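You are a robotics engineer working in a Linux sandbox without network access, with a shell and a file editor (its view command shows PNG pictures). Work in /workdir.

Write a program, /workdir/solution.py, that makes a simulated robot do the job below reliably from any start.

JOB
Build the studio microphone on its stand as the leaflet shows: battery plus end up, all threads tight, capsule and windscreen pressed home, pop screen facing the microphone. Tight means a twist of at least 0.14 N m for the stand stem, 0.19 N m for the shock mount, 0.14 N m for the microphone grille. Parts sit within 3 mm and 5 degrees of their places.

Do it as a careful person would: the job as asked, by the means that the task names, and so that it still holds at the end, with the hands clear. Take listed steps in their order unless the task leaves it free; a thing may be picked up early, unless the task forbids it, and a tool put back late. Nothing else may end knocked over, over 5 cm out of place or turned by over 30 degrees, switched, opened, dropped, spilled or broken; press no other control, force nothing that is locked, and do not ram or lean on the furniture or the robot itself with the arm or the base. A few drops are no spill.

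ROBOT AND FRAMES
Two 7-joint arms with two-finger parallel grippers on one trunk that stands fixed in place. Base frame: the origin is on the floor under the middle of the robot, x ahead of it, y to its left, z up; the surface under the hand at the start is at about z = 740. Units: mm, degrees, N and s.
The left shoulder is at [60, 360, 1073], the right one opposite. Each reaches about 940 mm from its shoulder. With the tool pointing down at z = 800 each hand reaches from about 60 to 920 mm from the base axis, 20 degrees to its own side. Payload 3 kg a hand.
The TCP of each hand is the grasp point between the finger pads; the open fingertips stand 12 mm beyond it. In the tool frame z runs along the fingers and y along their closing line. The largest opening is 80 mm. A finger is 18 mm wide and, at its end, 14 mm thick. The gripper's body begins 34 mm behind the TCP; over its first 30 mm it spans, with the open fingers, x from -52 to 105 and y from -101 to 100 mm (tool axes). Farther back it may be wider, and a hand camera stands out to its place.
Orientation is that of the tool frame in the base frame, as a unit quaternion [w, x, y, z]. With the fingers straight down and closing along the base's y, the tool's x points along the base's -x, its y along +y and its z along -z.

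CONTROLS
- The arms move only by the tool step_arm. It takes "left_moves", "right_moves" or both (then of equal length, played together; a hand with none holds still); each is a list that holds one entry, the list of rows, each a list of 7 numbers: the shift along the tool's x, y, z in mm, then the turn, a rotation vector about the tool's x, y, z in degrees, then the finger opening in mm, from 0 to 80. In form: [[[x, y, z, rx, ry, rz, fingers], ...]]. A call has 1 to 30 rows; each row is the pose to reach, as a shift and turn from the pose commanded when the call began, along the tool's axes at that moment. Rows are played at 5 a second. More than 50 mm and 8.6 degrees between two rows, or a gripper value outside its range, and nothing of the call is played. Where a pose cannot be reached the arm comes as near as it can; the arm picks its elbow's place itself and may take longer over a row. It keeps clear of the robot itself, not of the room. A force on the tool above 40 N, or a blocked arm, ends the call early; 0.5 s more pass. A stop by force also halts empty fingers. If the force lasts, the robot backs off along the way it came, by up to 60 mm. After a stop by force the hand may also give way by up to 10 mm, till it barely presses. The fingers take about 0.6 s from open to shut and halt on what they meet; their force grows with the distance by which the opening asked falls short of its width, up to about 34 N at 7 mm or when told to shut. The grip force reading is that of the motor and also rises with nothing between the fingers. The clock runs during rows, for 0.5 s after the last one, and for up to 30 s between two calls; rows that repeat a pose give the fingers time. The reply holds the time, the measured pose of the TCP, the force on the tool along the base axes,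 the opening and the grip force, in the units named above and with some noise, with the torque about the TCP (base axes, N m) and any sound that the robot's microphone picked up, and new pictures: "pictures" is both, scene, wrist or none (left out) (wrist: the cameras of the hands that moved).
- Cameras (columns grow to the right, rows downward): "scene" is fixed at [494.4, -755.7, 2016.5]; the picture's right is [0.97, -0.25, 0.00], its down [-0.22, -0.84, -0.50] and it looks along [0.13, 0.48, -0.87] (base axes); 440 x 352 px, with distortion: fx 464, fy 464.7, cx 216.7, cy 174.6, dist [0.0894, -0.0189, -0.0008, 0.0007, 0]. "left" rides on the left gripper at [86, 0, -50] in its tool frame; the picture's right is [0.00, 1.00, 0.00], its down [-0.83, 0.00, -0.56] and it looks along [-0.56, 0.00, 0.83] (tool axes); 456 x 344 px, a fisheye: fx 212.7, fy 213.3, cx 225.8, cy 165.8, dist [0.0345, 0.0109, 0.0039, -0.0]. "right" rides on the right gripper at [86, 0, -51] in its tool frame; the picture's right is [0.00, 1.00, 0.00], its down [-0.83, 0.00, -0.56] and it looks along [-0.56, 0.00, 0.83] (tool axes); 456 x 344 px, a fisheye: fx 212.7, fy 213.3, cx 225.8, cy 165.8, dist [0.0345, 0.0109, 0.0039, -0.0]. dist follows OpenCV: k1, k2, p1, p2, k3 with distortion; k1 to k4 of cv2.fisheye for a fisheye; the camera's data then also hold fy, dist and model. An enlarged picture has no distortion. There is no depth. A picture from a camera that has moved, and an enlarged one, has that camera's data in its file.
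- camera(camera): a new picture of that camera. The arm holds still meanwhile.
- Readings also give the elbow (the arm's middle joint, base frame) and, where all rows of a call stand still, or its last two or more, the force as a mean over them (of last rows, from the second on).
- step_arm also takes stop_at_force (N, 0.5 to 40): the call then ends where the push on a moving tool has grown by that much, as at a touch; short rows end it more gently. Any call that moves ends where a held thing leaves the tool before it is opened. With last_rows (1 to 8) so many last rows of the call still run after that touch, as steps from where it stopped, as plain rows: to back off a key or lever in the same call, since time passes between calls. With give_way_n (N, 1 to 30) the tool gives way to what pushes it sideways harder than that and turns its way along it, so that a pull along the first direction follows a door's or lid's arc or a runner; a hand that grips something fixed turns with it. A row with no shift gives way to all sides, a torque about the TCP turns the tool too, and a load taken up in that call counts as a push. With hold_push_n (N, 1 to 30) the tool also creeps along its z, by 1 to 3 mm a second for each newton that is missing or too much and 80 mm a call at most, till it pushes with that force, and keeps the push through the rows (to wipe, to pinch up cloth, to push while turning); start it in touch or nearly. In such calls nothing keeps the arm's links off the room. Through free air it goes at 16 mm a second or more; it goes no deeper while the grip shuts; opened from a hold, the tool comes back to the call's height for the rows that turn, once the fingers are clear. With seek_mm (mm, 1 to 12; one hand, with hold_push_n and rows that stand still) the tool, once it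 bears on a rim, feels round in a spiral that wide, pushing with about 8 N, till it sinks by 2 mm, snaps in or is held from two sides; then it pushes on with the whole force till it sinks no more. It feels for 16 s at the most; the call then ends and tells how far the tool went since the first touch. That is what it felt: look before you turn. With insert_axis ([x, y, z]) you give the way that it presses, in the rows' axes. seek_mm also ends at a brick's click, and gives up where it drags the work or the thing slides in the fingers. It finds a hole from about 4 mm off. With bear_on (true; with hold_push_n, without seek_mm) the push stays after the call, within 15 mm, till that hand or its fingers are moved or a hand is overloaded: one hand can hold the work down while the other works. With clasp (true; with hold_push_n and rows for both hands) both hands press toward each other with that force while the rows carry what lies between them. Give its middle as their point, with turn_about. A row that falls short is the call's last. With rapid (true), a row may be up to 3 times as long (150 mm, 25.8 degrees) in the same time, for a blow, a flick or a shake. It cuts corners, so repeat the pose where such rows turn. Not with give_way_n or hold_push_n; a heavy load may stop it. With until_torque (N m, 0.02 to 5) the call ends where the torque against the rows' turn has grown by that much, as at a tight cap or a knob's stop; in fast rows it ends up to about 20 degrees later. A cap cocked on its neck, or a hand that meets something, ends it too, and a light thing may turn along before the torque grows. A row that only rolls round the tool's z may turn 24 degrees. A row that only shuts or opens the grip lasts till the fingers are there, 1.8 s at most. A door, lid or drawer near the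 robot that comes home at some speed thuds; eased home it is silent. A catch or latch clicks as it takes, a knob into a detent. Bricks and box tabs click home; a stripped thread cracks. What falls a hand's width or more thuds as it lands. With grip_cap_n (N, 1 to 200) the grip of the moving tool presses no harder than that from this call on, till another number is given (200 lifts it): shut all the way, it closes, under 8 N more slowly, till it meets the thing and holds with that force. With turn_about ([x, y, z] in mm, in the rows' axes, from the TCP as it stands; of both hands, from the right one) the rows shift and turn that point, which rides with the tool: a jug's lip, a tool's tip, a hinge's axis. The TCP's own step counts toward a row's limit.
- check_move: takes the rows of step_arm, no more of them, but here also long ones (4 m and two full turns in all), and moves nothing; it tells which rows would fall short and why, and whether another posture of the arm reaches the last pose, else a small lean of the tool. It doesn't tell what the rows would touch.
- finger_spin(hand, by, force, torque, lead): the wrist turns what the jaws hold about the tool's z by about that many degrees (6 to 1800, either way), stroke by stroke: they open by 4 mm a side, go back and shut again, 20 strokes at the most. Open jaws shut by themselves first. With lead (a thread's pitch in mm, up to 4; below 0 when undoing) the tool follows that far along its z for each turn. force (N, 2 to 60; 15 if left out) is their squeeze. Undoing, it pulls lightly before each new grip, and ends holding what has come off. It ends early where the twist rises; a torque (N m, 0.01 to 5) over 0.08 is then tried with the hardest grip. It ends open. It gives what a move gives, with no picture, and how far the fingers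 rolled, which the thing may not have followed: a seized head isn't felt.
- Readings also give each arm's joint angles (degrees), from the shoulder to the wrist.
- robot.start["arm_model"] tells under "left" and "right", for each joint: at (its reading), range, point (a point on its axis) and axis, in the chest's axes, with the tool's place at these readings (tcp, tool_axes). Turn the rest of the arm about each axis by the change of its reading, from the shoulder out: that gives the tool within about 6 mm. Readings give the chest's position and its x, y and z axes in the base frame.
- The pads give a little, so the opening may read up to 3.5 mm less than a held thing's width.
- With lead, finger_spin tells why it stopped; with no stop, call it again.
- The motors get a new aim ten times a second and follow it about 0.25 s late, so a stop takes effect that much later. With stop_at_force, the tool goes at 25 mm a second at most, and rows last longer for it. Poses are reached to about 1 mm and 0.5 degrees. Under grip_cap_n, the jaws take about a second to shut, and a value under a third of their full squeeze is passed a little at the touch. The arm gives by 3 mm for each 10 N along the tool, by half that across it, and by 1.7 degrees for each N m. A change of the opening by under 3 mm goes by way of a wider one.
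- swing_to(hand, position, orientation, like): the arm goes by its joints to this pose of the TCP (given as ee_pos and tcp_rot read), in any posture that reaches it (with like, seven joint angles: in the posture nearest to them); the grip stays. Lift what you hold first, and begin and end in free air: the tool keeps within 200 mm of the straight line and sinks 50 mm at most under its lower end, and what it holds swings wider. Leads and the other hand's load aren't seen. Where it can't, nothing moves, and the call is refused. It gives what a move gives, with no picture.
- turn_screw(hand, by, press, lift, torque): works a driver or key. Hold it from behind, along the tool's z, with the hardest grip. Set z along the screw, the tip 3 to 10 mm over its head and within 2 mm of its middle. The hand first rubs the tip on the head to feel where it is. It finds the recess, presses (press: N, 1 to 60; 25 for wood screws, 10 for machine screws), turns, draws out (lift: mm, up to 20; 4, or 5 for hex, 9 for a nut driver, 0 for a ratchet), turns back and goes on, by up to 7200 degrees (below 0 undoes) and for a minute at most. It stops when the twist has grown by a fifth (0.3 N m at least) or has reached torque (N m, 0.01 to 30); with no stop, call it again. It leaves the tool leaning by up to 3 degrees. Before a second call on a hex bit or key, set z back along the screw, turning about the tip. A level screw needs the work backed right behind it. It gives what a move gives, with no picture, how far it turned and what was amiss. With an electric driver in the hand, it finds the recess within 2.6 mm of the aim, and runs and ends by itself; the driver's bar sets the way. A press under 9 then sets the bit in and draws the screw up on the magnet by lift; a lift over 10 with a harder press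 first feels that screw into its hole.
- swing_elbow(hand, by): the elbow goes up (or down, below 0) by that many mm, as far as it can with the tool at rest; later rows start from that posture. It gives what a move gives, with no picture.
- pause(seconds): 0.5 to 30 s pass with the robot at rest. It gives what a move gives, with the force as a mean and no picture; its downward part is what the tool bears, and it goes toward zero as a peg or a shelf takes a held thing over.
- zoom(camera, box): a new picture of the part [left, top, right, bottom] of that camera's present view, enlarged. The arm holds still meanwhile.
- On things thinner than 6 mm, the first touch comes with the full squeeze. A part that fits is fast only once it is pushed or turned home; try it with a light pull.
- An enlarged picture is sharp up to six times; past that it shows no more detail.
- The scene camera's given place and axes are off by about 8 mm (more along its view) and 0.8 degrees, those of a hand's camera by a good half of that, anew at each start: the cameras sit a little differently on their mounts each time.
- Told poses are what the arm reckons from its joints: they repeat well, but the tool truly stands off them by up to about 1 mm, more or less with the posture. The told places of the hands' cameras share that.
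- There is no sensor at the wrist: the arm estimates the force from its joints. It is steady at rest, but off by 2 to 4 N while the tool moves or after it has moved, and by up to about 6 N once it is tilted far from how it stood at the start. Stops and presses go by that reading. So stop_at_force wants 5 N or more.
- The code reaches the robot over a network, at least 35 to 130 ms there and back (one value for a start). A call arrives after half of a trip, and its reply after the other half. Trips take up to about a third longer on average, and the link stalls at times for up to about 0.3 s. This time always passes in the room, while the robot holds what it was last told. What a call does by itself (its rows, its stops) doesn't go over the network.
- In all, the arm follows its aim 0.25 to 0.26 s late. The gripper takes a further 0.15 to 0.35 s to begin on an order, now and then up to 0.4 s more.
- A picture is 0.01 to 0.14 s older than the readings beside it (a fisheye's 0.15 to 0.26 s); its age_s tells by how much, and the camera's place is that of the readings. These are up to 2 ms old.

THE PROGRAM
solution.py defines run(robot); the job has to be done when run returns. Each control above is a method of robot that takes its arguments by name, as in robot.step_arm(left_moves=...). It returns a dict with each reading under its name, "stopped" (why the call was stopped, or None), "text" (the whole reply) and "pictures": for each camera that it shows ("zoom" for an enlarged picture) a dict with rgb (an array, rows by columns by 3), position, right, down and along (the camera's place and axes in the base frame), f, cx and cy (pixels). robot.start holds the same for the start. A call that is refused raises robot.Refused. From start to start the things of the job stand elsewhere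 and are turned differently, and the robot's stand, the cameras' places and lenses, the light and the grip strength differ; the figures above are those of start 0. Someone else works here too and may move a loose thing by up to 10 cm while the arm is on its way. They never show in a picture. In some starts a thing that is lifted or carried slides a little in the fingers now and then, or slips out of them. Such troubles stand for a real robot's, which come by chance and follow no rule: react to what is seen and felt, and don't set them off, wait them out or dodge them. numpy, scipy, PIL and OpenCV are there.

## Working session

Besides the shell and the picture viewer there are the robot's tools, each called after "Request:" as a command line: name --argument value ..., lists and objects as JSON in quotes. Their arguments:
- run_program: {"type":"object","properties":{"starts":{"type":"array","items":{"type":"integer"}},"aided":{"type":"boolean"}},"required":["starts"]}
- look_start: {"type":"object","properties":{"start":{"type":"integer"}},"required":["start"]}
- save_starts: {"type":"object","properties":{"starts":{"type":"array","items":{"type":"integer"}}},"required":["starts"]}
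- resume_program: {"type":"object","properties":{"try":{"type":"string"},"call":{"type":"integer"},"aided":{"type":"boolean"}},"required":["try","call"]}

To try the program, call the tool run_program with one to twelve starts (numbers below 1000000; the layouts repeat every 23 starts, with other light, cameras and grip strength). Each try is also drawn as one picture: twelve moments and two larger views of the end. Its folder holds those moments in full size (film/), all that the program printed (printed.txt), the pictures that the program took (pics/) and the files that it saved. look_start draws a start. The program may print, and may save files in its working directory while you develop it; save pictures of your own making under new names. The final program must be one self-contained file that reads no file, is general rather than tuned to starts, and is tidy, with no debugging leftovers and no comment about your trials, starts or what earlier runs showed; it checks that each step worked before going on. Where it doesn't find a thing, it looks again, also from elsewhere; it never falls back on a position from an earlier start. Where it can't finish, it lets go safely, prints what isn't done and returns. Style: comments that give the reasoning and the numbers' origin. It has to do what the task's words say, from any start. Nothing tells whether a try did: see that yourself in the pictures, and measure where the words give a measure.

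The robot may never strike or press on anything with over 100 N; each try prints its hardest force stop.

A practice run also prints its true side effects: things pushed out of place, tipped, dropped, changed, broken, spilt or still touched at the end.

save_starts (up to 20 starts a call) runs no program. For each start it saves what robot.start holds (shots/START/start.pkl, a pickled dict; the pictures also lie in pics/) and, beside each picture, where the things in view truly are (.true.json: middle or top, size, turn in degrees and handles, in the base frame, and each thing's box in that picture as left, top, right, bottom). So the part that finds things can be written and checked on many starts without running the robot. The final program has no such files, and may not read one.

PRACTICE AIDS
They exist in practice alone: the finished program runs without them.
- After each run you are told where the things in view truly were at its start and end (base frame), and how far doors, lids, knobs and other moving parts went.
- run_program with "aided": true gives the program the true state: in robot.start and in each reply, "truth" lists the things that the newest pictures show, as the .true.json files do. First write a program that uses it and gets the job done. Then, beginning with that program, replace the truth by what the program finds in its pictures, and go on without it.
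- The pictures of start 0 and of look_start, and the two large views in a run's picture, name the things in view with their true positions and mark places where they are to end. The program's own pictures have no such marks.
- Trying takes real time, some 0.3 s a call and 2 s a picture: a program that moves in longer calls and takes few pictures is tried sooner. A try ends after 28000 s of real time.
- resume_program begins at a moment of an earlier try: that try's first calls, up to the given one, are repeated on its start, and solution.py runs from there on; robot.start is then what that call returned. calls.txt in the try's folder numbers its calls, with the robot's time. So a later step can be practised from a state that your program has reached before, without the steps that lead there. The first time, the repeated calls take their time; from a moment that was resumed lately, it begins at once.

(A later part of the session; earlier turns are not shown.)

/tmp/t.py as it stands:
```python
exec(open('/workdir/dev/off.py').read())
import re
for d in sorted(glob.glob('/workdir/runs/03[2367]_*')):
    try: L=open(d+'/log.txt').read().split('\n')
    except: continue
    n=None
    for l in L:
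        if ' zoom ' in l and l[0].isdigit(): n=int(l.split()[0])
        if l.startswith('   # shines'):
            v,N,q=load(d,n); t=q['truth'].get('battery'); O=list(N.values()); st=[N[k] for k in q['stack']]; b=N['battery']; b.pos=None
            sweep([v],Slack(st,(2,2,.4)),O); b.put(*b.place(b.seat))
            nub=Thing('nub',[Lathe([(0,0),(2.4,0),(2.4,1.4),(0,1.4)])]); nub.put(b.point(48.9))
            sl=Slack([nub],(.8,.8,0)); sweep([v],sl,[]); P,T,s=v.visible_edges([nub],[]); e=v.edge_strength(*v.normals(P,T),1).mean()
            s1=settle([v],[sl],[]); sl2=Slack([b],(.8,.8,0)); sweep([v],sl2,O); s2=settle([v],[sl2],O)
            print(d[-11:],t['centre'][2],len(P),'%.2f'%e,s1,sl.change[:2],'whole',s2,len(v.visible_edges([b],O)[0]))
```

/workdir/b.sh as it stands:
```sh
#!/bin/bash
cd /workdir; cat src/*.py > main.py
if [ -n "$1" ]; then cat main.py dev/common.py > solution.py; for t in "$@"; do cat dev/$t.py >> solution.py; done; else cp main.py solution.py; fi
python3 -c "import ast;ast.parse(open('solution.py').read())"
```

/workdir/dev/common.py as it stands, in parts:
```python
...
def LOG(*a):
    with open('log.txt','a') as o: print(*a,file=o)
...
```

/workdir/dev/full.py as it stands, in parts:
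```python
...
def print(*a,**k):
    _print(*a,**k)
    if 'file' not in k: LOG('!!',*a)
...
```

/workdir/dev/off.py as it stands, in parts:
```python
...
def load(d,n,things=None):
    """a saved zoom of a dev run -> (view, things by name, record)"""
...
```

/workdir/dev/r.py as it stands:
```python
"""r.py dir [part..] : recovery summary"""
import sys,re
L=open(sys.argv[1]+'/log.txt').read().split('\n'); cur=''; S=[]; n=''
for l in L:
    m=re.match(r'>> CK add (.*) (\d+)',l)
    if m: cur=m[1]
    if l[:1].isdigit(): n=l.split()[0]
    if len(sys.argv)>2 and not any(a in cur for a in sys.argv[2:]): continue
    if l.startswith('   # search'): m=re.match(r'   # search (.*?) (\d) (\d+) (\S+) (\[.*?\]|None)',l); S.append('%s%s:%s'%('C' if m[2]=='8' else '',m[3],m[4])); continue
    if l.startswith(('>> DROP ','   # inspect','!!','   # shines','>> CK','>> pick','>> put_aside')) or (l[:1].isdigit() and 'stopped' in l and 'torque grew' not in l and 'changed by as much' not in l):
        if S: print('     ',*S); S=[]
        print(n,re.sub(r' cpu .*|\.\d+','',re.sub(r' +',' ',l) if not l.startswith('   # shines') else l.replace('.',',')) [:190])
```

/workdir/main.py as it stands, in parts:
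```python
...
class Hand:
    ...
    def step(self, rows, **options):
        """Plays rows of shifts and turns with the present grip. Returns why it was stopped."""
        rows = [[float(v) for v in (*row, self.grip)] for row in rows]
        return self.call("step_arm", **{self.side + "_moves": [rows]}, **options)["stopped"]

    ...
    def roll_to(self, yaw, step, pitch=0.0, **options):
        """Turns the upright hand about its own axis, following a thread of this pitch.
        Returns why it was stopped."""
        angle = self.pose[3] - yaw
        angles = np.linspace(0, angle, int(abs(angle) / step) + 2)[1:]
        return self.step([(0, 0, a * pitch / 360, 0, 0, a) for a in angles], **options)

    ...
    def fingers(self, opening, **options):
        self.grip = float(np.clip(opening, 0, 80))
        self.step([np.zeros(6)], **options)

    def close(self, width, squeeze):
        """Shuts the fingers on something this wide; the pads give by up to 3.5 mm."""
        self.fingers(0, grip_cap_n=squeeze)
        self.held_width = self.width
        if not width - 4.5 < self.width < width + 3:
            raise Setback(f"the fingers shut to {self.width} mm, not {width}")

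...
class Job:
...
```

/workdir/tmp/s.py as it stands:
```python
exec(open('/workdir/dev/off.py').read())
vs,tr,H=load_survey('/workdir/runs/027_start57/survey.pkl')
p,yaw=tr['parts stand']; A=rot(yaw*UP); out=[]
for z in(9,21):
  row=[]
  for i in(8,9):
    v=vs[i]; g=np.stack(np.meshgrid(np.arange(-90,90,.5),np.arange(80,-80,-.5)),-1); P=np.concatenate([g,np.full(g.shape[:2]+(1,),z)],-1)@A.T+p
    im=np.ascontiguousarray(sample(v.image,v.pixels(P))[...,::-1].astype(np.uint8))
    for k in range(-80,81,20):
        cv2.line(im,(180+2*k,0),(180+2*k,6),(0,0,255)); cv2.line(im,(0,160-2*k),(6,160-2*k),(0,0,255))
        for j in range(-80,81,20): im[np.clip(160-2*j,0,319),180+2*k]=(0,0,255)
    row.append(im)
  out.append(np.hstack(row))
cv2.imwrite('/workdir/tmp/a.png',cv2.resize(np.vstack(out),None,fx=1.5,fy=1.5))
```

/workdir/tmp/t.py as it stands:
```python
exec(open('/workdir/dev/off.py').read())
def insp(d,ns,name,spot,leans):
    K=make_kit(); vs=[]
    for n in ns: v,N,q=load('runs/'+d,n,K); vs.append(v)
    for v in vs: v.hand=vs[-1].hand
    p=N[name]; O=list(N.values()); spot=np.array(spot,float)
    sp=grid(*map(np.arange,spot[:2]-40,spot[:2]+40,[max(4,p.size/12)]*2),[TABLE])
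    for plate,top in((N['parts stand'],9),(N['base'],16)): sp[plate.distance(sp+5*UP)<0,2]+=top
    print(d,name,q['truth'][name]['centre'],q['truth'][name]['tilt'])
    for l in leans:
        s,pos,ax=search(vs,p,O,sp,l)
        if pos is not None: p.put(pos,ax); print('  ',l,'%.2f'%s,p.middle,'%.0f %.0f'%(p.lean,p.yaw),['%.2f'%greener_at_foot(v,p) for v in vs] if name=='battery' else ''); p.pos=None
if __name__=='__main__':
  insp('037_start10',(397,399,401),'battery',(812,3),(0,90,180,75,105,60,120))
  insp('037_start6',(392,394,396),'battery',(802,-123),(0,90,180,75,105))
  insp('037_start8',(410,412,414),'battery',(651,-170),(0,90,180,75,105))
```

```bash
cd /workdir; (python3 dev/plan_off.py 3 7 8 11 12 13 > tmp/p1.txt 2>&1 &) ; (python3 dev/plan_off.py 14 17 22 9 0 19 > tmp/p2.txt 2>&1 &); python3 dev/r.py runs/039_start8 capsule; grep -A16 ">> pick capsule" runs/039_start8/log.txt | head -16 | cut -c1-200;  python3 dev/r.py runs/039_start18 body post; python3 dev/r.py runs/039_start14 cube;  python3 dev/r.py runs/039_start19 grille
```

```text
294 >> CK add capsule 294
294 >> pick capsule left cost 12 pick [590. 84 764. -35. 0. ] place [736 -0 948 -37 0. ] lift 0 tcp [ 0. 0. 24.] op 37
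300 !! setback: the capsule is not where it was
      C0:0.58 C90:0.82 C180:0.57 0:0.39 90:0.79
328  # inspect capsule True spot [578 9 751] middle [582 9 751] lean 90 yaw -96 fit_047 true [582, 10, 752] z738 yaw 174 tilt 90
328 >> pick capsule right cost 37 pick [581 2 763 83 -0] place [598 109 763 41 0. ] lift 0 tcp [11 0. 24. ] op 37
      0:0.38 90:0.81 180:0.44
353  # inspect capsule True spot [605. 114 751 ] middle [604 114 751] lean 90 yaw -139 fit_051 true [606, 116, 751] z738 yaw 131 tilt 90
353 >> pick capsule left cost 89 pick [ 598 109 756 -139 -33] place [731 3 948 -62 56. ] lift 0 tcp [-5. 0. 24.] op 37
377 !! in place: capsule
>> pick capsule right cost 49 pick [837.42 -29.5  764.15 170.   -26.  ] place [590.    84.84 764.    60.   -26.  ] lift 0 tcp [ 0.  0. 24.] op 37 cpu 84 04:22:44
47 step_ r 125.7 [398.9, -539.4, 1081.1] F [-0.3, 1.0, -0.1] T 0.08 w 37.1 [-11, -31, -16, 146, -9, 64, -21]
48 step_ r 131.7 [816.8, -26.8, 863.2] F [0.5, 1.2, 0.6] T 0.21 w 37.1 [18, 58, 11, 66, -38, 39, -121]
49 zoom r
   # check_unmoved capsule [0.9] [838.9  -29.25 740.15] -0.0
50 step_ r 133.2 [816.1, -25.4, 809.1] F [-0.4, 1.3, 1.1] T 0.1 w 37.1 [19, 64, 9, 63, -38, 36, -120]
51 zoom r
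   # pick fit_003 [0.95] ('capsule', array([ 1.11,  0.05, -0.23,  0.  ,  0.  , -0.  ])) shift [-0. -0.  0.]
52 step_ r 134.3 [821.4, -26.2, 799.6] F [0.1, 1.3, 0.0] T -0.02 w 37.1 [19, 66, 9, 60, -38, 37, -121]
53 step_ r 136.6 [838.0, -29.9, 764.6] F [-1.9, 3.1, 1.6] T 0.19 w 37.1 [20, 76, 10, 48, -37, 38, -124]
54 step_ r 137.6 [838.9, -29.0, 762.9] F [-0.8, 0.3, -0.5] T 0.24 w 37.1 [20, 77, 10, 46, -36, 40, -124]
55 step_ r 138.7 [839.0, -29.0, 763.2] F [0.6, -0.4, 0.3] T 0.28 w 22.1 [20, 77, 10, 46, -36, 40, -124]
56 step_ r 140.2 [838.5, -29.6, 794.6] F [-0.9, 1.3, 0.0] T -0.09 w 22.1 [19, 71, 10, 52, -37, 39, -124]
>> slide right cpu 84 04:23:38
57 zoom r
   # slide fit_004 [0.9] ('capsule', array([-0.24, -0.92, -0.14,  0.  , -0.  ,  0.  ])) shift [0. 0. 0.]
190 >> CK add body 190
190 >> pick body right cost 21 pick [840 -76 827 20. 10. ] place [739 1 905 40 10. ] lift 0 tcp [ 0. 0. 88.] op 44
202 !! setback: the body has slid down in the fingers
      C0:0.87 C90:0.55 C180:0.73 C75:0.50 C105:0.45 0:0.91
231  # inspect body True spot [837 -77 797] middle [834 -80 797] lean 0 yaw -0 fit_022 true [837, -81, 797] z740 yaw -171 tilt 0
231 >> pick body right cost 22 pick [834 -80 827 -10. 10. ] place [739 2 905 40 10. ] lift 0 tcp [ 0. 0. 88.] op 44
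253 !! in place: body
465 >> CK add post 465
465 >> pick post right cost 65 pick [ 711 -295 868 -11 18. ] place [740 -73 876. 90 18. ] lift 0 tcp [ 0. 0. 120.] op 24
501 !! setback: the post is not to be seen
      C0:0.45 C90:0.74 C75:0.81 C105:0.81 0:0.00 90:0.33 75:0.40 105:0.40 60:0.55 120:0.56 15:0.00 30:0.24 45:0.33 135:0.33 150:0.23 165:0.00
533  # inspect post True spot [ 741 -141 762] middle [ 738 -145 771] lean 112 yaw -86 fit_076 true [742, -144, 766] z740 yaw 2 tilt 108
537 >> pick post right cost 48 pick [ 740 -173 772 94 7] place [554 1 756 -35 -15. ] lift 0 tcp [11 0. 95. ] op 24
547 !! setback: the post slipped out of the fingers
      C0:0.29 C90:0.47 C75:0.66 C105:0.66 0:0.00 90:0.37 75:0.67 105:0.61 60:0.47 120:0.20 15:0.00 30:0.26 45:0.28 135:0.27 150:0.26 165:0.00
577  # inspect post True spot [ 738 -138 764] middle [ 738 -138. 765] lean 73 yaw -268 fit_079 true [740, -139, 767] z740 yaw 2 tilt 108
581 >> pick post right cost 106 pick [ 737 -116 781 92 -7] place [741 -81 851. 90 65. ] lift 0 tcp [-9. 0. 95.] op 24
595 !! setback: the post has slid down in the fingers
      C0:0.48 C90:0.78 C75:0.78 C105:0.71 0:0.00 90:0.00 75:0.66 105:0.40 60:0.31 120:0.22 15:0.19 30:0.21 45:0.24 135:0.24 150:0.22 165:0.00
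624  # inspect post True spot [ 738 -135 760] middle [ 735 -145 765] lean 72 yaw -267 fit_084 true [738, -139, 767] z740 yaw 2 tilt 108
628 >> pick post right cost 112 pick [ 735 -148 773 92 -15] place [741 -81 825 90 56. ] lift 0 tcp [-9. 0. 69] op 24
654 !! in place: post
231 >> CK add name cube 231
231 >> pick name cube left cost 74 pick [897 237 769 -26 18. ] place [790 51 905 -89 18. ] lift 26 tcp [ 0. 0. 30.] op 64
238 !! setback: the name cube is not where it was
      C0:0.99 C90:0.60 0:0.93
268  # inspect name cube True spot [881 336 754] middle [883 336 754] lean 0 yaw 68 fit_026 true [883, 337, 755] z740 yaw -112 tilt 0
268 >> pick name cube left cost 66 pick [883 336 769 -22 10. ] place [791 51 905 -89 10. ] lift 26 tcp [ 0. 0. 30.] op 64
290 !! in place: name cube
323 >> CK add grille 323
323 >> pick grille left cost 13 pick [649 193 780 -15. -0. ] place [742 49 968. -39 0. ] lift 0 tcp [ 0. 0. 40.] op 56
331 !! setback: the grille is not where it was
      C0:0.83 C90:0.56 C180:0.65 0:0.93
362  # inspect grille True spot [703 139 765] middle [703 141 765] lean 0 yaw 0 fit_053 true [705, 141, 765] z740 yaw 168 tilt 0
362 >> pick grille left cost 22 pick [703 141 780 -50. 0. ] place [741 49 968. -40 0. ] lift 0 tcp [ 0. 0. 40.] op 56
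440 !! in place: grille
```

```bash
cd /workdir; grep -A8 ">> set_down" runs/039_start8/log.txt | head -9 | cut -c1-220; python3 - <<'E'
import pickle,glob
last=None
for f in sorted(glob.glob('/workdir/runs/039_start8/v/0*.pkl')):
    q=pickle.load(open(f,'rb')); t=q['truth'].get('capsule'); s=t and (t['centre'],t['tilt'],t['yaw'])
    if s!=last: print(q['n'],s)
    last=s
    if q['n']>330: break
E
cat tmp/p1.txt tmp/p2.txt | grep -i "==\|awk\|FOREIGN\|detour\|none\|fail" | head -60
```

```text
>> set_down right   cpu 85 04:23:40
58 step_ r 144.9 [589.1, 84.0, 795.0] F [0.0, 0.0, -0.4] T 0.0 w 22.1 [41, 65, 2, 54, -10, 86, -15]
59 step_ r 145.8 [590.5, 84.7, 793.9] F [0.7, 0.7, 0.3] T -0.01 w 22.1 [41, 66, 2, 53, -10, 86, -15]
60 step_ r 150.7 [590.5, 85.1, 763.3] F [-0.4, -0.1, 4.2] T 0.15 w 22.1 [41, 69, 2, 51, -9, 85, -15]
61 step_ r 152.3 [590.6, 85.2, 763.4] F [-0.2, 1.1, 0.7] T 0.15 w 37.1 [41, 69, 2, 51, -9, 85, -15]
62 step_ r 153.9 [600.5, 103.5, 805.9] F [0.7, -0.2, 0.2] T -0.05 w 37.1 [42, 80, 1, 25, -8, 100, -17]
63 pause l 154.9 [402.0, 541.2, 1079.9] F [-1.3, 0.3, 0.6] T 0.06 w 80.0 [-6, -31, -20, 146, -12, 64, -18]
>> CK add stem 63
>> fit stem left cost 8 pick [726.49 306.96 770.07  -5.    -0.  ] place [738.34  -0.85 795.   -40.16   0.  ] lift 0 tcp [ 0.  0. 30.] op 36 cpu 85 04:24:06
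4 ([841.0, -29.0, 756.0], 0, -63.0)
57 ([840.0, -30.0, 787.0], 0, -64.0)
67 ([589.0, 83.0, 756.0], 0, -174.0)
300 ([582.0, 10.0, 752.0], 90, 174.0)
```

```bash
cd /workdir; cat > dev/undo.py <<'E'

_rd=Job.run_down
def run_down(self,hand,part,first,last):
    _rd(self,hand,part,first,last)
    hand.roll_to((first+last)/2,24); idle=[hand.twist]
    for _ in range(3): hand.step([(0,0,0,0,0,3)]); hand.step([(0,0,0,0,0,-3)]); idle.append(hand.twist)
    hand.close(part.grips[0].width,40); T=[]
    for _ in range(10): hand.step([(0,0,0,0,0,-1)]); T.append(hand.twist-np.mean(idle))
    hand.fingers(part.grips[0].width+12); LOG('   # undo',part.name,' '.join('%.2f'%t for t in T))
    _rd(self,hand,part,first,last)
Job.run_down=run_down
E
sleep 100; cat tmp/p1.txt tmp/p2.txt | cut -c1-170 | grep -v "^  [a-z ]* [lr]  *[0-9][0-9]\? pick" | head -70; sed -n 24,40p dev/plan_off.py
```

```text
== layout 3 [790.  75. 740.] []
  awkward ['grille'] 13s
  EARLY grille [911. 130. 740.] -> [635. 115. 740.] lean 0 l  68 pick y-187 t-34  place y-50 t-34  tcp [ 0 40] op 13 lift 0 4s
     arc l [  76. -116.] 
     arc l [  76. -116.] 
     arc l [  76. -116.] [790.  97. 897.  85.  90.]
== layout 7 [740.  75. 740.] []
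  awkward ['capsule'] 10s
  EARLY capsule [875.  -3. 740.] -> [573. -91. 740.] lean 0 l  94 pick y-198 t-34  place y-90 t-34  tcp [12 24] op 13 lift 0 2s
     arc l [  75. -117.] 
     arc l [  75. -117.] 
     arc l [  75. -117.] [739.  97. 897.  75.  90.]
== layout 8 [740. -25. 740.] []
  awkward ['capsule'] 13s
  EARLY capsule [841. -29. 740.] -> [582.  85. 740.] lean 0 r  49 pick y177 t-26  place y40 t-26  tcp [ 0 24] op 13 lift 0 4s
     arc l [  68. -124.] 
     arc l [  68. -124.] 
     arc l [  68. -124.] [740.  -3. 897.  85.  90.]
== layout 11 [790.  25. 740.] []
  awkward ['grille'] 14s
  EARLY grille [897.  80. 740.] -> [639. 131. 740.] lean 0 l  71 pick y-192 t-34  place y-5 t-34  tcp [ 0 40] op 13 lift 0 5s
     arc l [  73. -119.] 
     arc l [  73. -119.] 
     arc l [  73. -119.] [788.  45. 897.  70.  90.]
== layout 14 [790.  25. 740.] []
  awkward [] 16s
     arc l [  73. -119.] 
     arc l [  73. -119.] 
     arc l [  73. -119.] [789.  47. 897.  75.  90.]
== layout 17 [740.  25. 740.] []
  awkward [] 19s
     arc l [  71. -121.] 
     arc l [  71. -121.] 
     arc l [  71. -121.] [740.  47. 897.  85.  90.]
== layout 22 [740. -25. 740.] []
  awkward [] 22s
     arc l [  68. -124.] 
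     arc l [  68. -124.] 
     arc l [  68. -124.] [736.  -6. 897.  60.  90.]
== layout 9 [740.  25. 740.] []
  awkward [] 13s
     arc l [  71. -121.] 
     arc l [  71. -121.] 
        for a in list(awkward):
            d=P.detour(a,np.inf)
            if d: print('  EARLY',a.name,a.pos,'->',d[1][0].round(),'lean %.0f'%np.degrees(np.arccos(d[1][1][2,2])),ps(P,d[0]),'%.0fs'%(time.time()-t0)); a.put(*d[1]); awkward.remove(a)
        if part in awkward: awkward.remove(part)
        if part.pos is not None:
            p=P.direct(part); d=p and P.detour(part,p.cost-70)
            if d: print('  RELAY',part.name,part.pos,'->',d[1][0].round(),ps(P,d[0]),'instead of',ps(P,p)); part.put(*d[1]); p=P.direct(part)
            if p: print('  %-11s'%part.name,ps(P,p),'D%.0f'%length((part.pos-p.hand.shoulder)[:2]),'%.0fs'%(time.time()-t0),flush=True)
            else: print('  FAIL',part.name,part.pos,'%.0fs'%(time.time()-t0),flush=True)
        part.put(*part.place(part.stop))
        if part.thread:
            h=min(P.hands,key=lambda h:length(part.pos-h.shoulder))
            try: print('     arc',h.side[0],np.round(P.stroke(h,part)),P.from_the_side([h.other],parts[2],79.5,range(10,150,5),[90])[1].round() if part.name=='grille' else '')
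            except Setback as e: print('  FAIL',e)
        part.put(*part.place(part.seat))
```

```bash
cd /workdir; sleep 45; grep -h "FAIL\|FOREIGN\|RELAY" tmp/p1.txt tmp/p2.txt | cut -c1-200; pkill -f plan_off; ./b.sh full undo; df -h /workdir | tail -1
```

```text
  pop screen  r  62 pick y6 t18  place y0 t18  tcp [  0 101] op 14 lift 0 FOREIGN 3 D781 0s
  pop screen  r  35 pick y10 t0  place y0 t0  tcp [  0 101] op 14 lift 0 FOREIGN 19 D730 0s
  RELAY ring [739. 210. 740.] -> [599.  31. 740.] l  23 pick y70 t0  place y-55 t0  tcp [ 0 14] op 14 lift 0 instead of l 160 pick y-50 t-26  place y-220 t-26  tcp [ 0 16] op 14 lift 0
/dev/vda        252G  5.4G   76G   7% /
```

Request:
run_program --starts '[72,76,77,79,80,82,87,90]' --aided true

```text
start 72: the program ran to its end; ended at 996 s after 605 calls; force stops 0; side effects: none; picture: runs/040_start72/film.png
truly, at the start (base frame, mm): microphone body middle [641.0, -184.0, 797.0], turned -54.0 degrees; name cube middle [677.0, 485.0, 755.0], turned -125.0 degrees; green battery middle [773.0, -95.0, 765.0], turned 138.0 degrees; orange channel ring middle [713.0, 297.0, 744.0], turned 57.0 degrees; square post middle [863.0, -236.0, 819.0], turned -84.0 degrees; pop screen middle [839.0, -297.0, 824.0], turned -84.0 degrees; stand stem middle [705.0, 203.0, 765.0], turned 135.0 degrees; shock mount middle [639.0, -8.0, 765.0], turned -41.0 degrees; microphone capsule middle [821.0, -96.0, 756.0], turned -172.0 degrees; microphone grille middle [911.0, 130.0, 765.0], turned -137.0 degrees; red windscreen middle [789.0, 417.0, 767.0], turned -143.0 degrees; microphone stand base middle [790.0, 75.0, 760.0], turned -90.0 degrees
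truly, at the end (base frame, mm): microphone body middle [790.0, 100.0, 875.0], turned -56.0 degrees; name cube middle [790.0, 100.0, 865.0], turned 178.0 degrees; green battery middle [790.0, 99.0, 898.0], turned 121.0 degrees; orange channel ring middle [789.0, 99.0, 920.0], turned 6.0 degrees; square post middle [789.0, 25.0, 826.0], turned -1.0 degrees; pop screen middle [789.0, 25.0, 931.0], turned -91.0 degrees; stand stem middle [790.0, 100.0, 786.0], turned 95.0 degrees; shock mount middle [790.0, 100.0, 825.0], turned -51.0 degrees; microphone capsule middle [790.0, 100.0, 941.0], turned -159.0 degrees; microphone grille middle [790.0, 100.0, 950.0], turned -23.0 degrees; red windscreen middle [790.0, 100.0, 965.0], turned 171.0 degrees
in place: stem
in place: shock mount
in place: body
in place: name cube
in place: battery
in place: ring
in place: capsule
in place: grille
in place: windscreen
in place: post
in place: pop screen

start 76: the program ran to its end; ended at 1115 s after 641 calls; force stops 0; side effects: none; picture: runs/040_start76/film.png
truly, at the start (base frame, mm): microphone body middle [711.0, -72.0, 797.0], turned -142.0 degrees; name cube middle [749.0, 411.0, 755.0], turned 29.0 degrees; green battery middle [582.0, -15.0, 765.0], turned 17.0 degrees; orange channel ring middle [565.0, 379.0, 744.0], turned 20.0 degrees; square post middle [744.0, -215.0, 819.0], turned -83.0 degrees; pop screen middle [722.0, -276.0, 824.0], turned -83.0 degrees; stand stem middle [569.0, 144.0, 765.0], turned -116.0 degrees; shock mount middle [593.0, 79.0, 765.0], turned -177.0 degrees; microphone capsule middle [875.0, -3.0, 756.0], turned 52.0 degrees; microphone grille middle [725.0, 269.0, 765.0], turned -131.0 degrees; red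 windscreen middle [596.0, 264.0, 767.0], turned -70.0 degrees; microphone parts stand middle [706.0, -214.0, 764.0], turned -83.0 degrees; clear tube middle [780.0, -425.0, 815.0], turned -90.0 degrees; brass collar middle [680.0, -465.0, 749.0], turned -90.0 degrees; striped drum middle [785.0, -515.0, 799.0], turned -90.0 degrees; microphone stand base middle [740.0, 75.0, 760.0], turned -90.0 degrees
truly, at the end (base frame, mm): microphone body middle [741.0, 101.0, 875.0], turned -142.0 degrees; name cube middle [741.0, 101.0, 865.0], turned -5.0 degrees; green battery middle [740.0, 101.0, 898.0], turned 16.0 degrees; orange channel ring middle [740.0, 101.0, 920.0], turned 5.0 degrees; square post middle [736.0, 25.0, 826.0], turned -4.0 degrees; pop screen middle [737.0, 26.0, 931.0], turned -94.0 degrees; stand stem middle [741.0, 100.0, 786.0], turned -119.0 degrees; shock mount middle [741.0, 100.0, 825.0], turned 169.0 degrees; microphone capsule middle [741.0, 101.0, 941.0], turned 77.0 degrees; microphone grille middle [741.0, 101.0, 950.0], turned -157.0 degrees; red windscreen middle [741.0, 101.0, 965.0], turned -97.0 degrees; top bush middle [680.0, -565.0, 748.0], turned -90.0 degrees; brass collar middle [680.0, -465.0, 749.0], turned -90.0 degrees
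in place: stem
in place: shock mount
in place: body
setback: the name cube is not where it was
in place: name cube
in place: battery
in place: ring
setback: no hand can take the capsule where it is
setback: no hand can take the capsule where it is
in place: capsule
in place: grille
in place: windscreen
in place: post
in place: pop screen

start 77: the program ran to its end; ended at 1139 s after 640 calls; force stops 0; side effects: none; picture: runs/040_start77/film.png
truly, at the start (base frame, mm): microphone body middle [630.0, -181.0, 797.0], turned -86.0 degrees; name cube middle [634.0, 277.0, 755.0], turned 56.0 degrees; green battery middle [564.0, -418.0, 765.0], turned 126.0 degrees; orange channel ring middle [680.0, 180.0, 744.0], turned -26.0 degrees; square post middle [810.0, -314.0, 819.0], turned -80.0 degrees; pop screen middle [790.0, -376.0, 824.0], turned -80.0 degrees; stand stem middle [728.0, 307.0, 765.0], turned 35.0 degrees; shock mount middle [640.0, 370.0, 765.0], turned -86.0 degrees; microphone capsule middle [841.0, -29.0, 756.0], turned -63.0 degrees; microphone grille middle [813.0, 278.0, 765.0], turned 159.0 degrees; red windscreen middle [605.0, -42.0, 767.0], turned 68.0 degrees; microphone parts stand middle [772.0, -314.0, 764.0], turned -80.0 degrees; clear tube middle [780.0, -525.0, 815.0], turned -90.0 degrees; microphone stand base middle [740.0, -25.0, 760.0], turned -90.0 degrees; brass collar middle [680.0, -565.0, 749.0], turned -90.0 degrees; microphone leaflet middle [1017.0, 166.0, 873.0], turned -101.0 degrees
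truly, at the end (base frame, mm): microphone body middle [741.0, 0.0, 875.0], turned -84.0 degrees; name cube middle [741.0, 0.0, 865.0], turned 85.0 degrees; orange channel ring middle [741.0, 0.0, 920.0], turned -57.0 degrees; square post middle [737.0, -75.0, 826.0], turned -3.0 degrees; pop screen middle [738.0, -75.0, 931.0], turned -93.0 degrees; stand stem middle [741.0, 0.0, 786.0], turned -2.0 degrees; shock mount middle [741.0, 0.0, 825.0], turned -151.0 degrees; microphone capsule middle [741.0, 0.0, 941.0], turned 154.0 degrees; microphone grille middle [741.0, 0.0, 950.0], turned 129.0 degrees; red windscreen middle [741.0, 0.0, 965.0], turned 69.0 degrees; brass collar middle [680.0, -565.0, 749.0], turned -90.0 degrees
in place: stem
setback: the shock mount slipped out of the fingers
in place: shock mount
in place: body
in place: name cube
in place: battery
in place: ring
in place: capsule
in place: grille
in place: windscreen
in place: post
in place: pop screen

start 79: the program ran to its end; ended at 997 s after 599 calls; force stops 0; side effects: none; picture: runs/040_start79/film.png
truly, at the start (base frame, mm): microphone body middle [652.0, -377.0, 797.0], turned -166.0 degrees; name cube middle [830.0, 219.0, 755.0], turned -21.0 degrees; green battery middle [868.0, -218.0, 765.0], turned -4.0 degrees; orange channel ring middle [591.0, 241.0, 744.0], turned -85.0 degrees; square post middle [740.0, -196.0, 819.0], turned -90.0 degrees; pop screen middle [710.0, -254.0, 824.0], turned -90.0 degrees; stand stem middle [768.0, 361.0, 765.0], turned -116.0 degrees; shock mount middle [672.0, 369.0, 765.0], turned -133.0 degrees; microphone capsule middle [605.0, -27.0, 756.0], turned -114.0 degrees; microphone grille middle [652.0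, 271.0, 765.0], turned -18.0 degrees; red windscreen middle [609.0, 72.0, 767.0], turned -106.0 degrees; microphone parts stand middle [702.0, -190.0, 764.0], turned -90.0 degrees; clear tube middle [780.0, -425.0, 815.0], turned -90.0 degrees; brass collar middle [680.0, -465.0, 749.0], turned -90.0 degrees; microphone stand base middle [740.0, 75.0, 760.0], turned -90.0 degrees; striped drum middle [785.0, -515.0, 799.0], turned -90.0 degrees
truly, at the end (base frame, mm): microphone body middle [741.0, 100.0, 875.0], turned -58.0 degrees; name cube middle [741.0, 99.0, 865.0], turned -3.0 degrees; green battery middle [741.0, 100.0, 898.0], turned -1.0 degrees; orange channel ring middle [741.0, 101.0, 920.0], turned -117.0 degrees; square post middle [740.0, 24.0, 826.0], turned -1.0 degrees; pop screen middle [740.0, 24.0, 931.0], turned -91.0 degrees; stand stem middle [741.0, 99.0, 786.0], turned -153.0 degrees; shock mount middle [741.0, 99.0, 825.0], turned 120.0 degrees; microphone capsule middle [741.0, 100.0, 941.0], turned -106.0 degrees; microphone grille middle [741.0, 100.0, 950.0], turned -50.0 degrees; red windscreen middle [741.0, 100.0, 965.0], turned -122.0 degrees; top bush middle [680.0, -565.0, 748.0], turned -90.0 degrees; brass collar middle [680.0, -465.0, 749.0], turned -90.0 degrees
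in place: stem
in place: shock mount
in place: body
in place: name cube
in place: battery
in place: ring
in place: capsule
in place: grille
in place: windscreen
in place: post
in place: pop screen

start 80: the program ran to its end; ended at 1530 s after 545 calls; force stops 0; side effects: none; picture: runs/040_start80/film.png
truly, at the start (base frame, mm): microphone body middle [919.0, -127.0, 797.0], turned 50.0 degrees; name cube middle [815.0, 278.0, 755.0], turned -38.0 degrees; green battery middle [606.0, 65.0, 765.0], turned -147.0 degrees; orange channel ring middle [838.0, 432.0, 744.0], turned 177.0 degrees; square post middle [753.0, -275.0, 819.0], turned -91.0 degrees; pop screen middle [722.0, -332.0, 824.0], turned -91.0 degrees; stand stem middle [620.0, 212.0, 765.0], turned -107.0 degrees; shock mount middle [659.0, -47.0, 765.0], turned 28.0 degrees; microphone capsule middle [711.0, -119.0, 756.0], turned 61.0 degrees; microphone grille middle [897.0, 80.0, 765.0], turned 108.0 degrees; red windscreen middle [725.0, 189.0, 767.0], turned -75.0 degrees; microphone stand base middle [790.0, 25.0, 760.0], turned -90.0 degrees; microphone parts stand middle [715.0, -268.0, 764.0], turned -91.0 degrees; microphone leaflet middle [1040.0, 183.0, 873.0], turned -91.0 degrees
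truly, at the end (base frame, mm): microphone body middle [919.0, -127.0, 797.0], turned 50.0 degrees; name cube middle [815.0, 278.0, 755.0], turned -38.0 degrees; green battery middle [606.0, 65.0, 765.0], turned -147.0 degrees; orange channel ring middle [838.0, 432.0, 744.0], turned 177.0 degrees; square post middle [753.0, -275.0, 819.0], turned -91.0 degrees; pop screen middle [722.0, -332.0, 824.0], turned -91.0 degrees; stand stem middle [830.0, 70.0, 786.0], turned -130.0 degrees; shock mount middle [830.0, 70.0, 825.0], turned 20.0 degrees; microphone capsule middle [711.0, -119.0, 756.0], turned 61.0 degrees; microphone grille middle [640.0, 132.0, 765.0], turned -63.0 degrees; red windscreen middle [725.0, 189.0, 767.0], turned -75.0 degrees
setback: the stem slipped out of the fingers
in place: stem
setback: the fingers shut to 0.0 mm, not 57.8
setback: there is no room to turn the shock mount
setback: there is no room to turn the shock mount
setback: there is no room to turn the shock mount
setback: there is no room to turn the shock mount
setback: there is no room to turn the shock mount
not done: shock mount, body, name cube, battery, ring, capsule, grille, windscreen, post, pop screen

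start 82: the program ran to its end; ended at 871 s after 481 calls; force stops 0; side effects: none; picture: runs/040_start82/film.png
truly, at the start (base frame, mm): microphone body middle [766.0, -112.0, 797.0], turned 112.0 degrees; name cube middle [868.0, 255.0, 755.0], turned -40.0 degrees; green battery middle [649.0, -99.0, 765.0], turned 173.0 degrees; orange channel ring middle [719.0, 381.0, 744.0], turned 17.0 degrees; square post middle [748.0, -255.0, 819.0], turned -103.0 degrees; pop screen middle [706.0, -305.0, 824.0], turned -103.0 degrees; stand stem middle [673.0, 135.0, 765.0], turned -148.0 degrees; shock mount middle [781.0, 219.0, 765.0], turned 169.0 degrees; microphone capsule middle [686.0, 64.0, 756.0], turned 55.0 degrees; microphone grille middle [658.0, 345.0, 765.0], turned 8.0 degrees; red windscreen middle [680.0, 250.0, 767.0], turned -38.0 degrees; microphone parts stand middle [712.0, -241.0, 764.0], turned -103.0 degrees; microphone stand base middle [790.0, 25.0, 760.0], turned -90.0 degrees; clear tube middle [830.0, -475.0, 815.0], turned -90.0 degrees
truly, at the end (base frame, mm): microphone body middle [791.0, 50.0, 875.0], turned 105.0 degrees; name cube middle [790.0, 50.0, 865.0], turned -92.0 degrees; green battery middle [790.0, 49.0, 898.0], turned 172.0 degrees; orange channel ring middle [791.0, 50.0, 920.0], turned -15.0 degrees; square post middle [749.0, -257.0, 819.0], turned -103.0 degrees; pop screen middle [707.0, -307.0, 824.0], turned -102.0 degrees; stand stem middle [790.0, 50.0, 786.0], turned -154.0 degrees; shock mount middle [790.0, 50.0, 825.0], turned 138.0 degrees; microphone capsule middle [686.0, 64.0, 756.0], turned 55.0 degrees; microphone grille middle [658.0, 345.0, 765.0], turned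 8.0 degrees; red windscreen middle [680.0, 250.0, 767.0], turned -38.0 degrees
in place: stem
in place: shock mount
in place: body
in place: name cube
in place: battery
in place: ring
setback: the capsule slipped out of the fingers
setback: no hand can take the capsule where it is
setback: no hand can take the capsule where it is
setback: no hand can take the capsule where it is
setback: no hand can take the capsule where it is
setback: no hand can take the capsule where it is
not done: capsule, grille, windscreen, post, pop screen

start 87: the program ran to its end; ended at 988 s after 587 calls; force stops 0; side effects: none; picture: runs/040_start87/film.png
truly, at the start (base frame, mm): microphone body middle [839.0, -80.0, 797.0], turned -179.0 degrees; name cube middle [707.0, 120.0, 755.0], turned -173.0 degrees; green battery middle [632.0, -129.0, 765.0], turned -172.0 degrees; orange channel ring middle [682.0, 214.0, 744.0], turned -1.0 degrees; square post middle [714.0, -296.0, 819.0], turned -102.0 degrees; pop screen middle [673.0, -347.0, 824.0], turned -102.0 degrees; stand stem middle [585.0, 366.0, 765.0], turned 73.0 degrees; shock mount middle [693.0, 385.0, 765.0], turned -69.0 degrees; microphone capsule middle [838.0, -279.0, 756.0], turned 19.0 degrees; microphone grille middle [614.0, 111.0, 765.0], turned -27.0 degrees; red windscreen middle [827.0, 297.0, 767.0], turned -144.0 degrees; microphone parts stand middle [678.0, -283.0, 764.0], turned -102.0 degrees; clear tube middle [780.0, -525.0, 815.0], turned -90.0 degrees; microphone stand base middle [740.0, -25.0, 760.0], turned -90.0 degrees
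truly, at the end (base frame, mm): microphone body middle [742.0, 1.0, 875.0], turned -164.0 degrees; name cube middle [742.0, 1.0, 865.0], turned -94.0 degrees; green battery middle [741.0, 1.0, 898.0], turned -172.0 degrees; orange channel ring middle [741.0, 1.0, 920.0], turned -51.0 degrees; square post middle [738.0, -74.0, 826.0], turned -3.0 degrees; pop screen middle [738.0, -74.0, 931.0], turned -93.0 degrees; stand stem middle [741.0, 1.0, 786.0], turned 36.0 degrees; shock mount middle [741.0, 1.0, 825.0], turned -177.0 degrees; microphone capsule middle [742.0, 1.0, 941.0], turned 70.0 degrees; microphone grille middle [742.0, 1.0, 950.0], turned -30.0 degrees; red windscreen middle [742.0, 1.0, 966.0], turned -177.0 degrees; brass collar middle [680.0, -565.0, 749.0], turned -90.0 degrees
in place: stem
in place: shock mount
in place: body
in place: name cube
in place: battery
in place: ring
in place: capsule
in place: grille
in place: windscreen
in place: post
in place: pop screen

start 90: the program ran to its end; ended at 1003 s after 593 calls; force stops 0; side effects: none; picture: runs/040_start90/film.png
truly, at the start (base frame, mm): microphone body middle [598.0, -275.0, 797.0], turned 3.0 degrees; name cube middle [828.0, 253.0, 755.0], turned 144.0 degrees; green battery middle [859.0, -219.0, 765.0], turned 98.0 degrees; orange channel ring middle [730.0, 218.0, 744.0], turned 139.0 degrees; square post middle [752.0, -224.0, 819.0], turned -78.0 degrees; pop screen middle [734.0, -286.0, 824.0], turned -78.0 degrees; stand stem middle [751.0, 454.0, 765.0], turned -108.0 degrees; shock mount middle [605.0, 241.0, 765.0], turned 3.0 degrees; microphone capsule middle [624.0, 55.0, 756.0], turned -83.0 degrees; microphone grille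 middle [635.0, 421.0, 765.0], turned 40.0 degrees; red windscreen middle [765.0, 374.0, 767.0], turned -27.0 degrees; microphone parts stand middle [714.0, -225.0, 764.0], turned -78.0 degrees; clear tube middle [780.0, -425.0, 815.0], turned -90.0 degrees; brass collar middle [680.0, -465.0, 749.0], turned -90.0 degrees; microphone stand base middle [740.0, 75.0, 760.0], turned -90.0 degrees; striped drum middle [785.0, -515.0, 799.0], turned -90.0 degrees
truly, at the end (base frame, mm): microphone body middle [741.0, 100.0, 875.0], turned 65.0 degrees; name cube middle [741.0, 100.0, 865.0], turned 179.0 degrees; green battery middle [741.0, 99.0, 898.0], turned 135.0 degrees; orange channel ring middle [741.0, 99.0, 920.0], turned 132.0 degrees; square post middle [739.0, 25.0, 826.0], turned -1.0 degrees; pop screen middle [740.0, 25.0, 931.0], turned -91.0 degrees; stand stem middle [741.0, 100.0, 786.0], turned 140.0 degrees; shock mount middle [741.0, 100.0, 825.0], turned -28.0 degrees; microphone capsule middle [741.0, 100.0, 941.0], turned -125.0 degrees; microphone grille middle [741.0, 100.0, 950.0], turned -22.0 degrees; red windscreen middle [741.0, 100.0, 965.0], turned -69.0 degrees; top bush middle [680.0, -565.0, 748.0], turned -90.0 degrees; brass collar middle [680.0, -465.0, 749.0], turned -90.0 degrees
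in place: stem
in place: shock mount
in place: body
in place: name cube
in place: battery
in place: ring
in place: capsule
in place: grille
in place: windscreen
in place: post
in place: pop screen
```

```bash
cd /workdir; grep -h "# undo" runs/040_*/log.txt | sort; python3 dev/s.py runs/040_start80; python3 dev/r.py runs/040_start80 shock | head -20;  python3 dev/r.py runs/040_start82 capsule | head -20; python3 dev/r.py runs/040_start76 capsule | head -30
```

```text
   # undo grille -0.09 -0.18 -0.24 -0.29 -0.30 -0.24 -0.35 -0.39 -0.24 -0.30
   # undo grille -0.19 -0.20 -0.19 -0.14 -0.13 -0.11 -0.10 -0.10 -0.02 -0.08
   # undo grille -0.19 -0.29 -0.34 -0.30 -0.26 -0.27 -0.23 -0.26 -0.24 -0.23
   # undo grille -0.20 -0.14 -0.29 -0.33 -0.35 -0.20 -0.26 -0.20 -0.15 -0.10
   # undo grille -0.20 -0.15 -0.24 -0.34 -0.28 -0.32 -0.29 -0.28 -0.36 -0.30
   # undo grille -0.35 -0.34 -0.32 -0.30 -0.27 -0.25 -0.29 -0.20 -0.20 -0.23
   # undo shock mount -0.06 -0.23 -0.30 -0.22 -0.20 -0.24 -0.18 -0.26 -0.20 -0.14
   # undo shock mount -0.13 -0.15 -0.15 -0.12 -0.13 -0.24 -0.29 -0.31 -0.21 -0.18
   # undo shock mount -0.17 -0.20 -0.17 -0.22 -0.22 -0.18 -0.17 -0.21 -0.18 -0.20
   # undo shock mount -0.22 -0.27 -0.28 -0.35 -0.24 -0.26 -0.15 -0.09 -0.09 -0.06
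   # undo shock mount -0.23 -0.25 -0.21 -0.23 -0.23 -0.17 -0.15 -0.16 -0.14 -0.16
   # undo shock mount -0.23 -0.27 -0.26 -0.26 -0.31 -0.32 -0.31 -0.32 -0.22 -0.23
   # undo shock mount -0.27 -0.11 -0.26 -0.30 -0.27 -0.17 -0.23 -0.16 -0.24 -0.18
   # undo shock mount -0.34 -0.36 -0.27 -0.30 -0.29 -0.43 -0.34 -0.32 -0.55 -0.46
   # undo stem -0.07 -0.04 -0.04 -0.09 -0.14 -0.16 -0.13 -0.20 -0.22 -0.26
   # undo stem -0.18 -0.05 -0.05 -0.11 -0.07 -0.04 -0.08 -0.08 -0.08 -0.05
   # undo stem -0.18 -0.18 -0.12 -0.09 -0.10 -0.09 -0.10 -0.14 -0.16 -0.17
   # undo stem -0.19 -0.23 -0.24 -0.19 -0.20 -0.20 -0.15 -0.19 -0.13 -0.16
   # undo stem -0.24 -0.15 -0.18 -0.21 -0.23 -0.18 -0.15 -0.10 -0.14 -0.14
   # undo stem -0.24 -0.34 -0.33 -0.26 -0.24 -0.21 -0.11 -0.09 -0.06 -0.26
   # undo stem -0.25 -0.17 -0.33 -0.33 -0.28 -0.31 -0.34 -0.29 -0.40 -0.39
   # undo stem -0.34 -0.24 -0.26 -0.28 -0.20 -0.26 -0.35 -0.30 -0.35 -0.41
===== runs/040_start80 545 calls
             p0.99 SETDOWN
 stem        @61 l13 t0 p0.76 <70 stopped in row 7 (left hand): the held thing left the tool; the comman> 
      !! setback: the stem slipped out of the fingers
      l12 t0 p0.79 a0.85/0.81 a0.72/0.78 L+5.2 L+5.1 T(0.35 0.30 0.33) T(0.29 0.36 0.35) L+0.4
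 shock mount @203 l9 t0 p0.81 a0.8/0.71 a0.78/0.68 L+5.0 L+4.8 T(0.22 0.40 0.45) f23 
      !! setback: the fingers shut to 0.0 mm, not 57.8
      L+1.0 
      !! setback: there is no room to turn the shock mount
      L+0.8 
      !! setback: there is no room to turn the shock mount
      L+0.8 
      !! setback: there is no room to turn the shock mount
      L+0.5 
      !! setback: there is no room to turn the shock mount
      L+0.9 
      !! setback: there is no room to turn the shock mount
      
      !! not done: shock mount, body, name cube, battery, ring, capsule, grille, windscreen, post, pop screen
     
203 >> CK add shock mount 203
203 >> pick shock mount left cost 9 pick [658 -47 783 -35. -0. ] place [789 50 848 -40 0. ] lift 0 tcp [ 0. 0. 44.] op 72
312 !! setback: the fingers shut to 0 mm, not 57
      C0:0.89 C0:0.43 C43:0.50 C90:0.43 C180:0.48 0:0.19 43:0.26 90:0.24 180:0.15 75:0.18 105:0.24 60:0.21 120:0.18 15:0.21 30:0.24 45:0.26 135:0.23 150:0.22 165:0.22
341  # inspect shock mount False spot [858 55 782] true [830, 70, 825] z800 yaw 20 tilt 0
      0:0.16 43:0.20 90:0.21 180:0.21 75:0.24 105:0.21 60:0.20 120:0.23 15:0.23 30:0.22 45:0.20 135:0.23 150:0.24 165:0.23
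348  # inspect shock mount False spot [970 4 764 ] true [830, 70, 825] z800 yaw 20 tilt 0
      0:0.18 43:0.17 90:0.18 180:0.14 75:0.20 105:0.21 60:0.18 120:0.19 15:0.18 30:0.16 45:0.17 135:0.15 150:0.12 165:0.19
355  # inspect shock mount False spot [790 49 740. ] true [830, 70, 825] z800 yaw 20 tilt 0
360 !! setback: there is no room to turn the shock mount
      C0:0.49 C43:0.48 C90:0.48 C180:0.46 0:0.19 43:0.23 90:0.21 180:0.22 75:0.20 105:0.21 60:0.19 120:0.23 15:0.20 30:0.30 45:0.22 135:0.25 150:0.22 165:0.21
390  # inspect shock mount False spot [895 85 782] true [830, 70, 825] z800 yaw 20 tilt 0
      0:0.14 43:0.20 90:0.17 180:0.14 75:0.19 105:0.18 60:0.19 120:0.19 15:0.16 30:0.20 45:0.23 135:0.20 150:0.16 165:0.16
397  # inspect shock mount False spot [829 70 740. ] true [830, 70, 825] z800 yaw 20 tilt 0
402 !! setback: there is no room to turn the shock mount
      C0:0.51 C43:0.55 C90:0.51 C180:0.48 0:0.20 43:0.21 90:0.19 180:0.21 75:0.22 105:0.23 60:0.20 120:0.20 15:0.21 30:0.26 45:0.23 135:0.22 150:0.20 165:0.21
431  # inspect shock mount False spot [887 71 782] true [830, 70, 825] z800 yaw 20 tilt 0
      0:0.16 43:0.21 90:0.18 180:0.13 75:0.20 105:0.17 60:0.22 120:0.19 15:0.16 30:0.17 45:0.23 135:0.19 150:0.17 165:0.15
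438  # inspect shock mount False spot [830 70 740. ] true [830, 70, 825] z800 yaw 20 tilt 0
443 !! setback: there is no room to turn the shock mount
361 >> CK add capsule 361
361 >> pick capsule right cost 85 pick [ 668. -164 773 140. -34. ] place [644 133 764. 180. -34. ] lift 0 tcp [ 9. 0. 24.] op 37
372 372 step_ r 634 [673, -170, 783] F [-0, 1, 0] T 0 w 0 [36, 41, -18, 110, -55, 23, -66] stopped in row 3 (right hand): the held thing left the tool; the commanded pose is now the measured one
372 !! setback: the capsule slipped out of the fingers
      C0:0.48 C90:0.68 C180:0.67 0:0.32 90:0.40 180:0.29 75:0.38 105:0.36 60:0.48 120:0.40 15:0.35 30:0.41 45:0.50 135:0.44 150:0.40 165:0.41
402  # inspect capsule True spot [ 765. -196 760] middle [ 759 -192 764] lean 48 yaw -123 fit_044 true [686, 64, 756] z740 yaw 55 tilt 0
402 !! setback: no hand can take the capsule where it is
424 !! setback: no hand can take the capsule where it is
443 !! setback: no hand can take the capsule where it is
462 !! setback: no hand can take the capsule where it is
481 !! setback: no hand can take the capsule where it is
481 !! not done: capsule, grille, windscreen, post, pop screen
384 >> CK add capsule 384
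384 !! setback: no hand can take the capsule where it is
407 !! setback: no hand can take the capsule where it is
425 >> pick capsule right cost 217 pick [866 -4 764 200. -34. ] place [734 94 948 221 -34. ] lift 0 tcp [ 9. 0. 24.] op 37
451 !! in place: capsule
```

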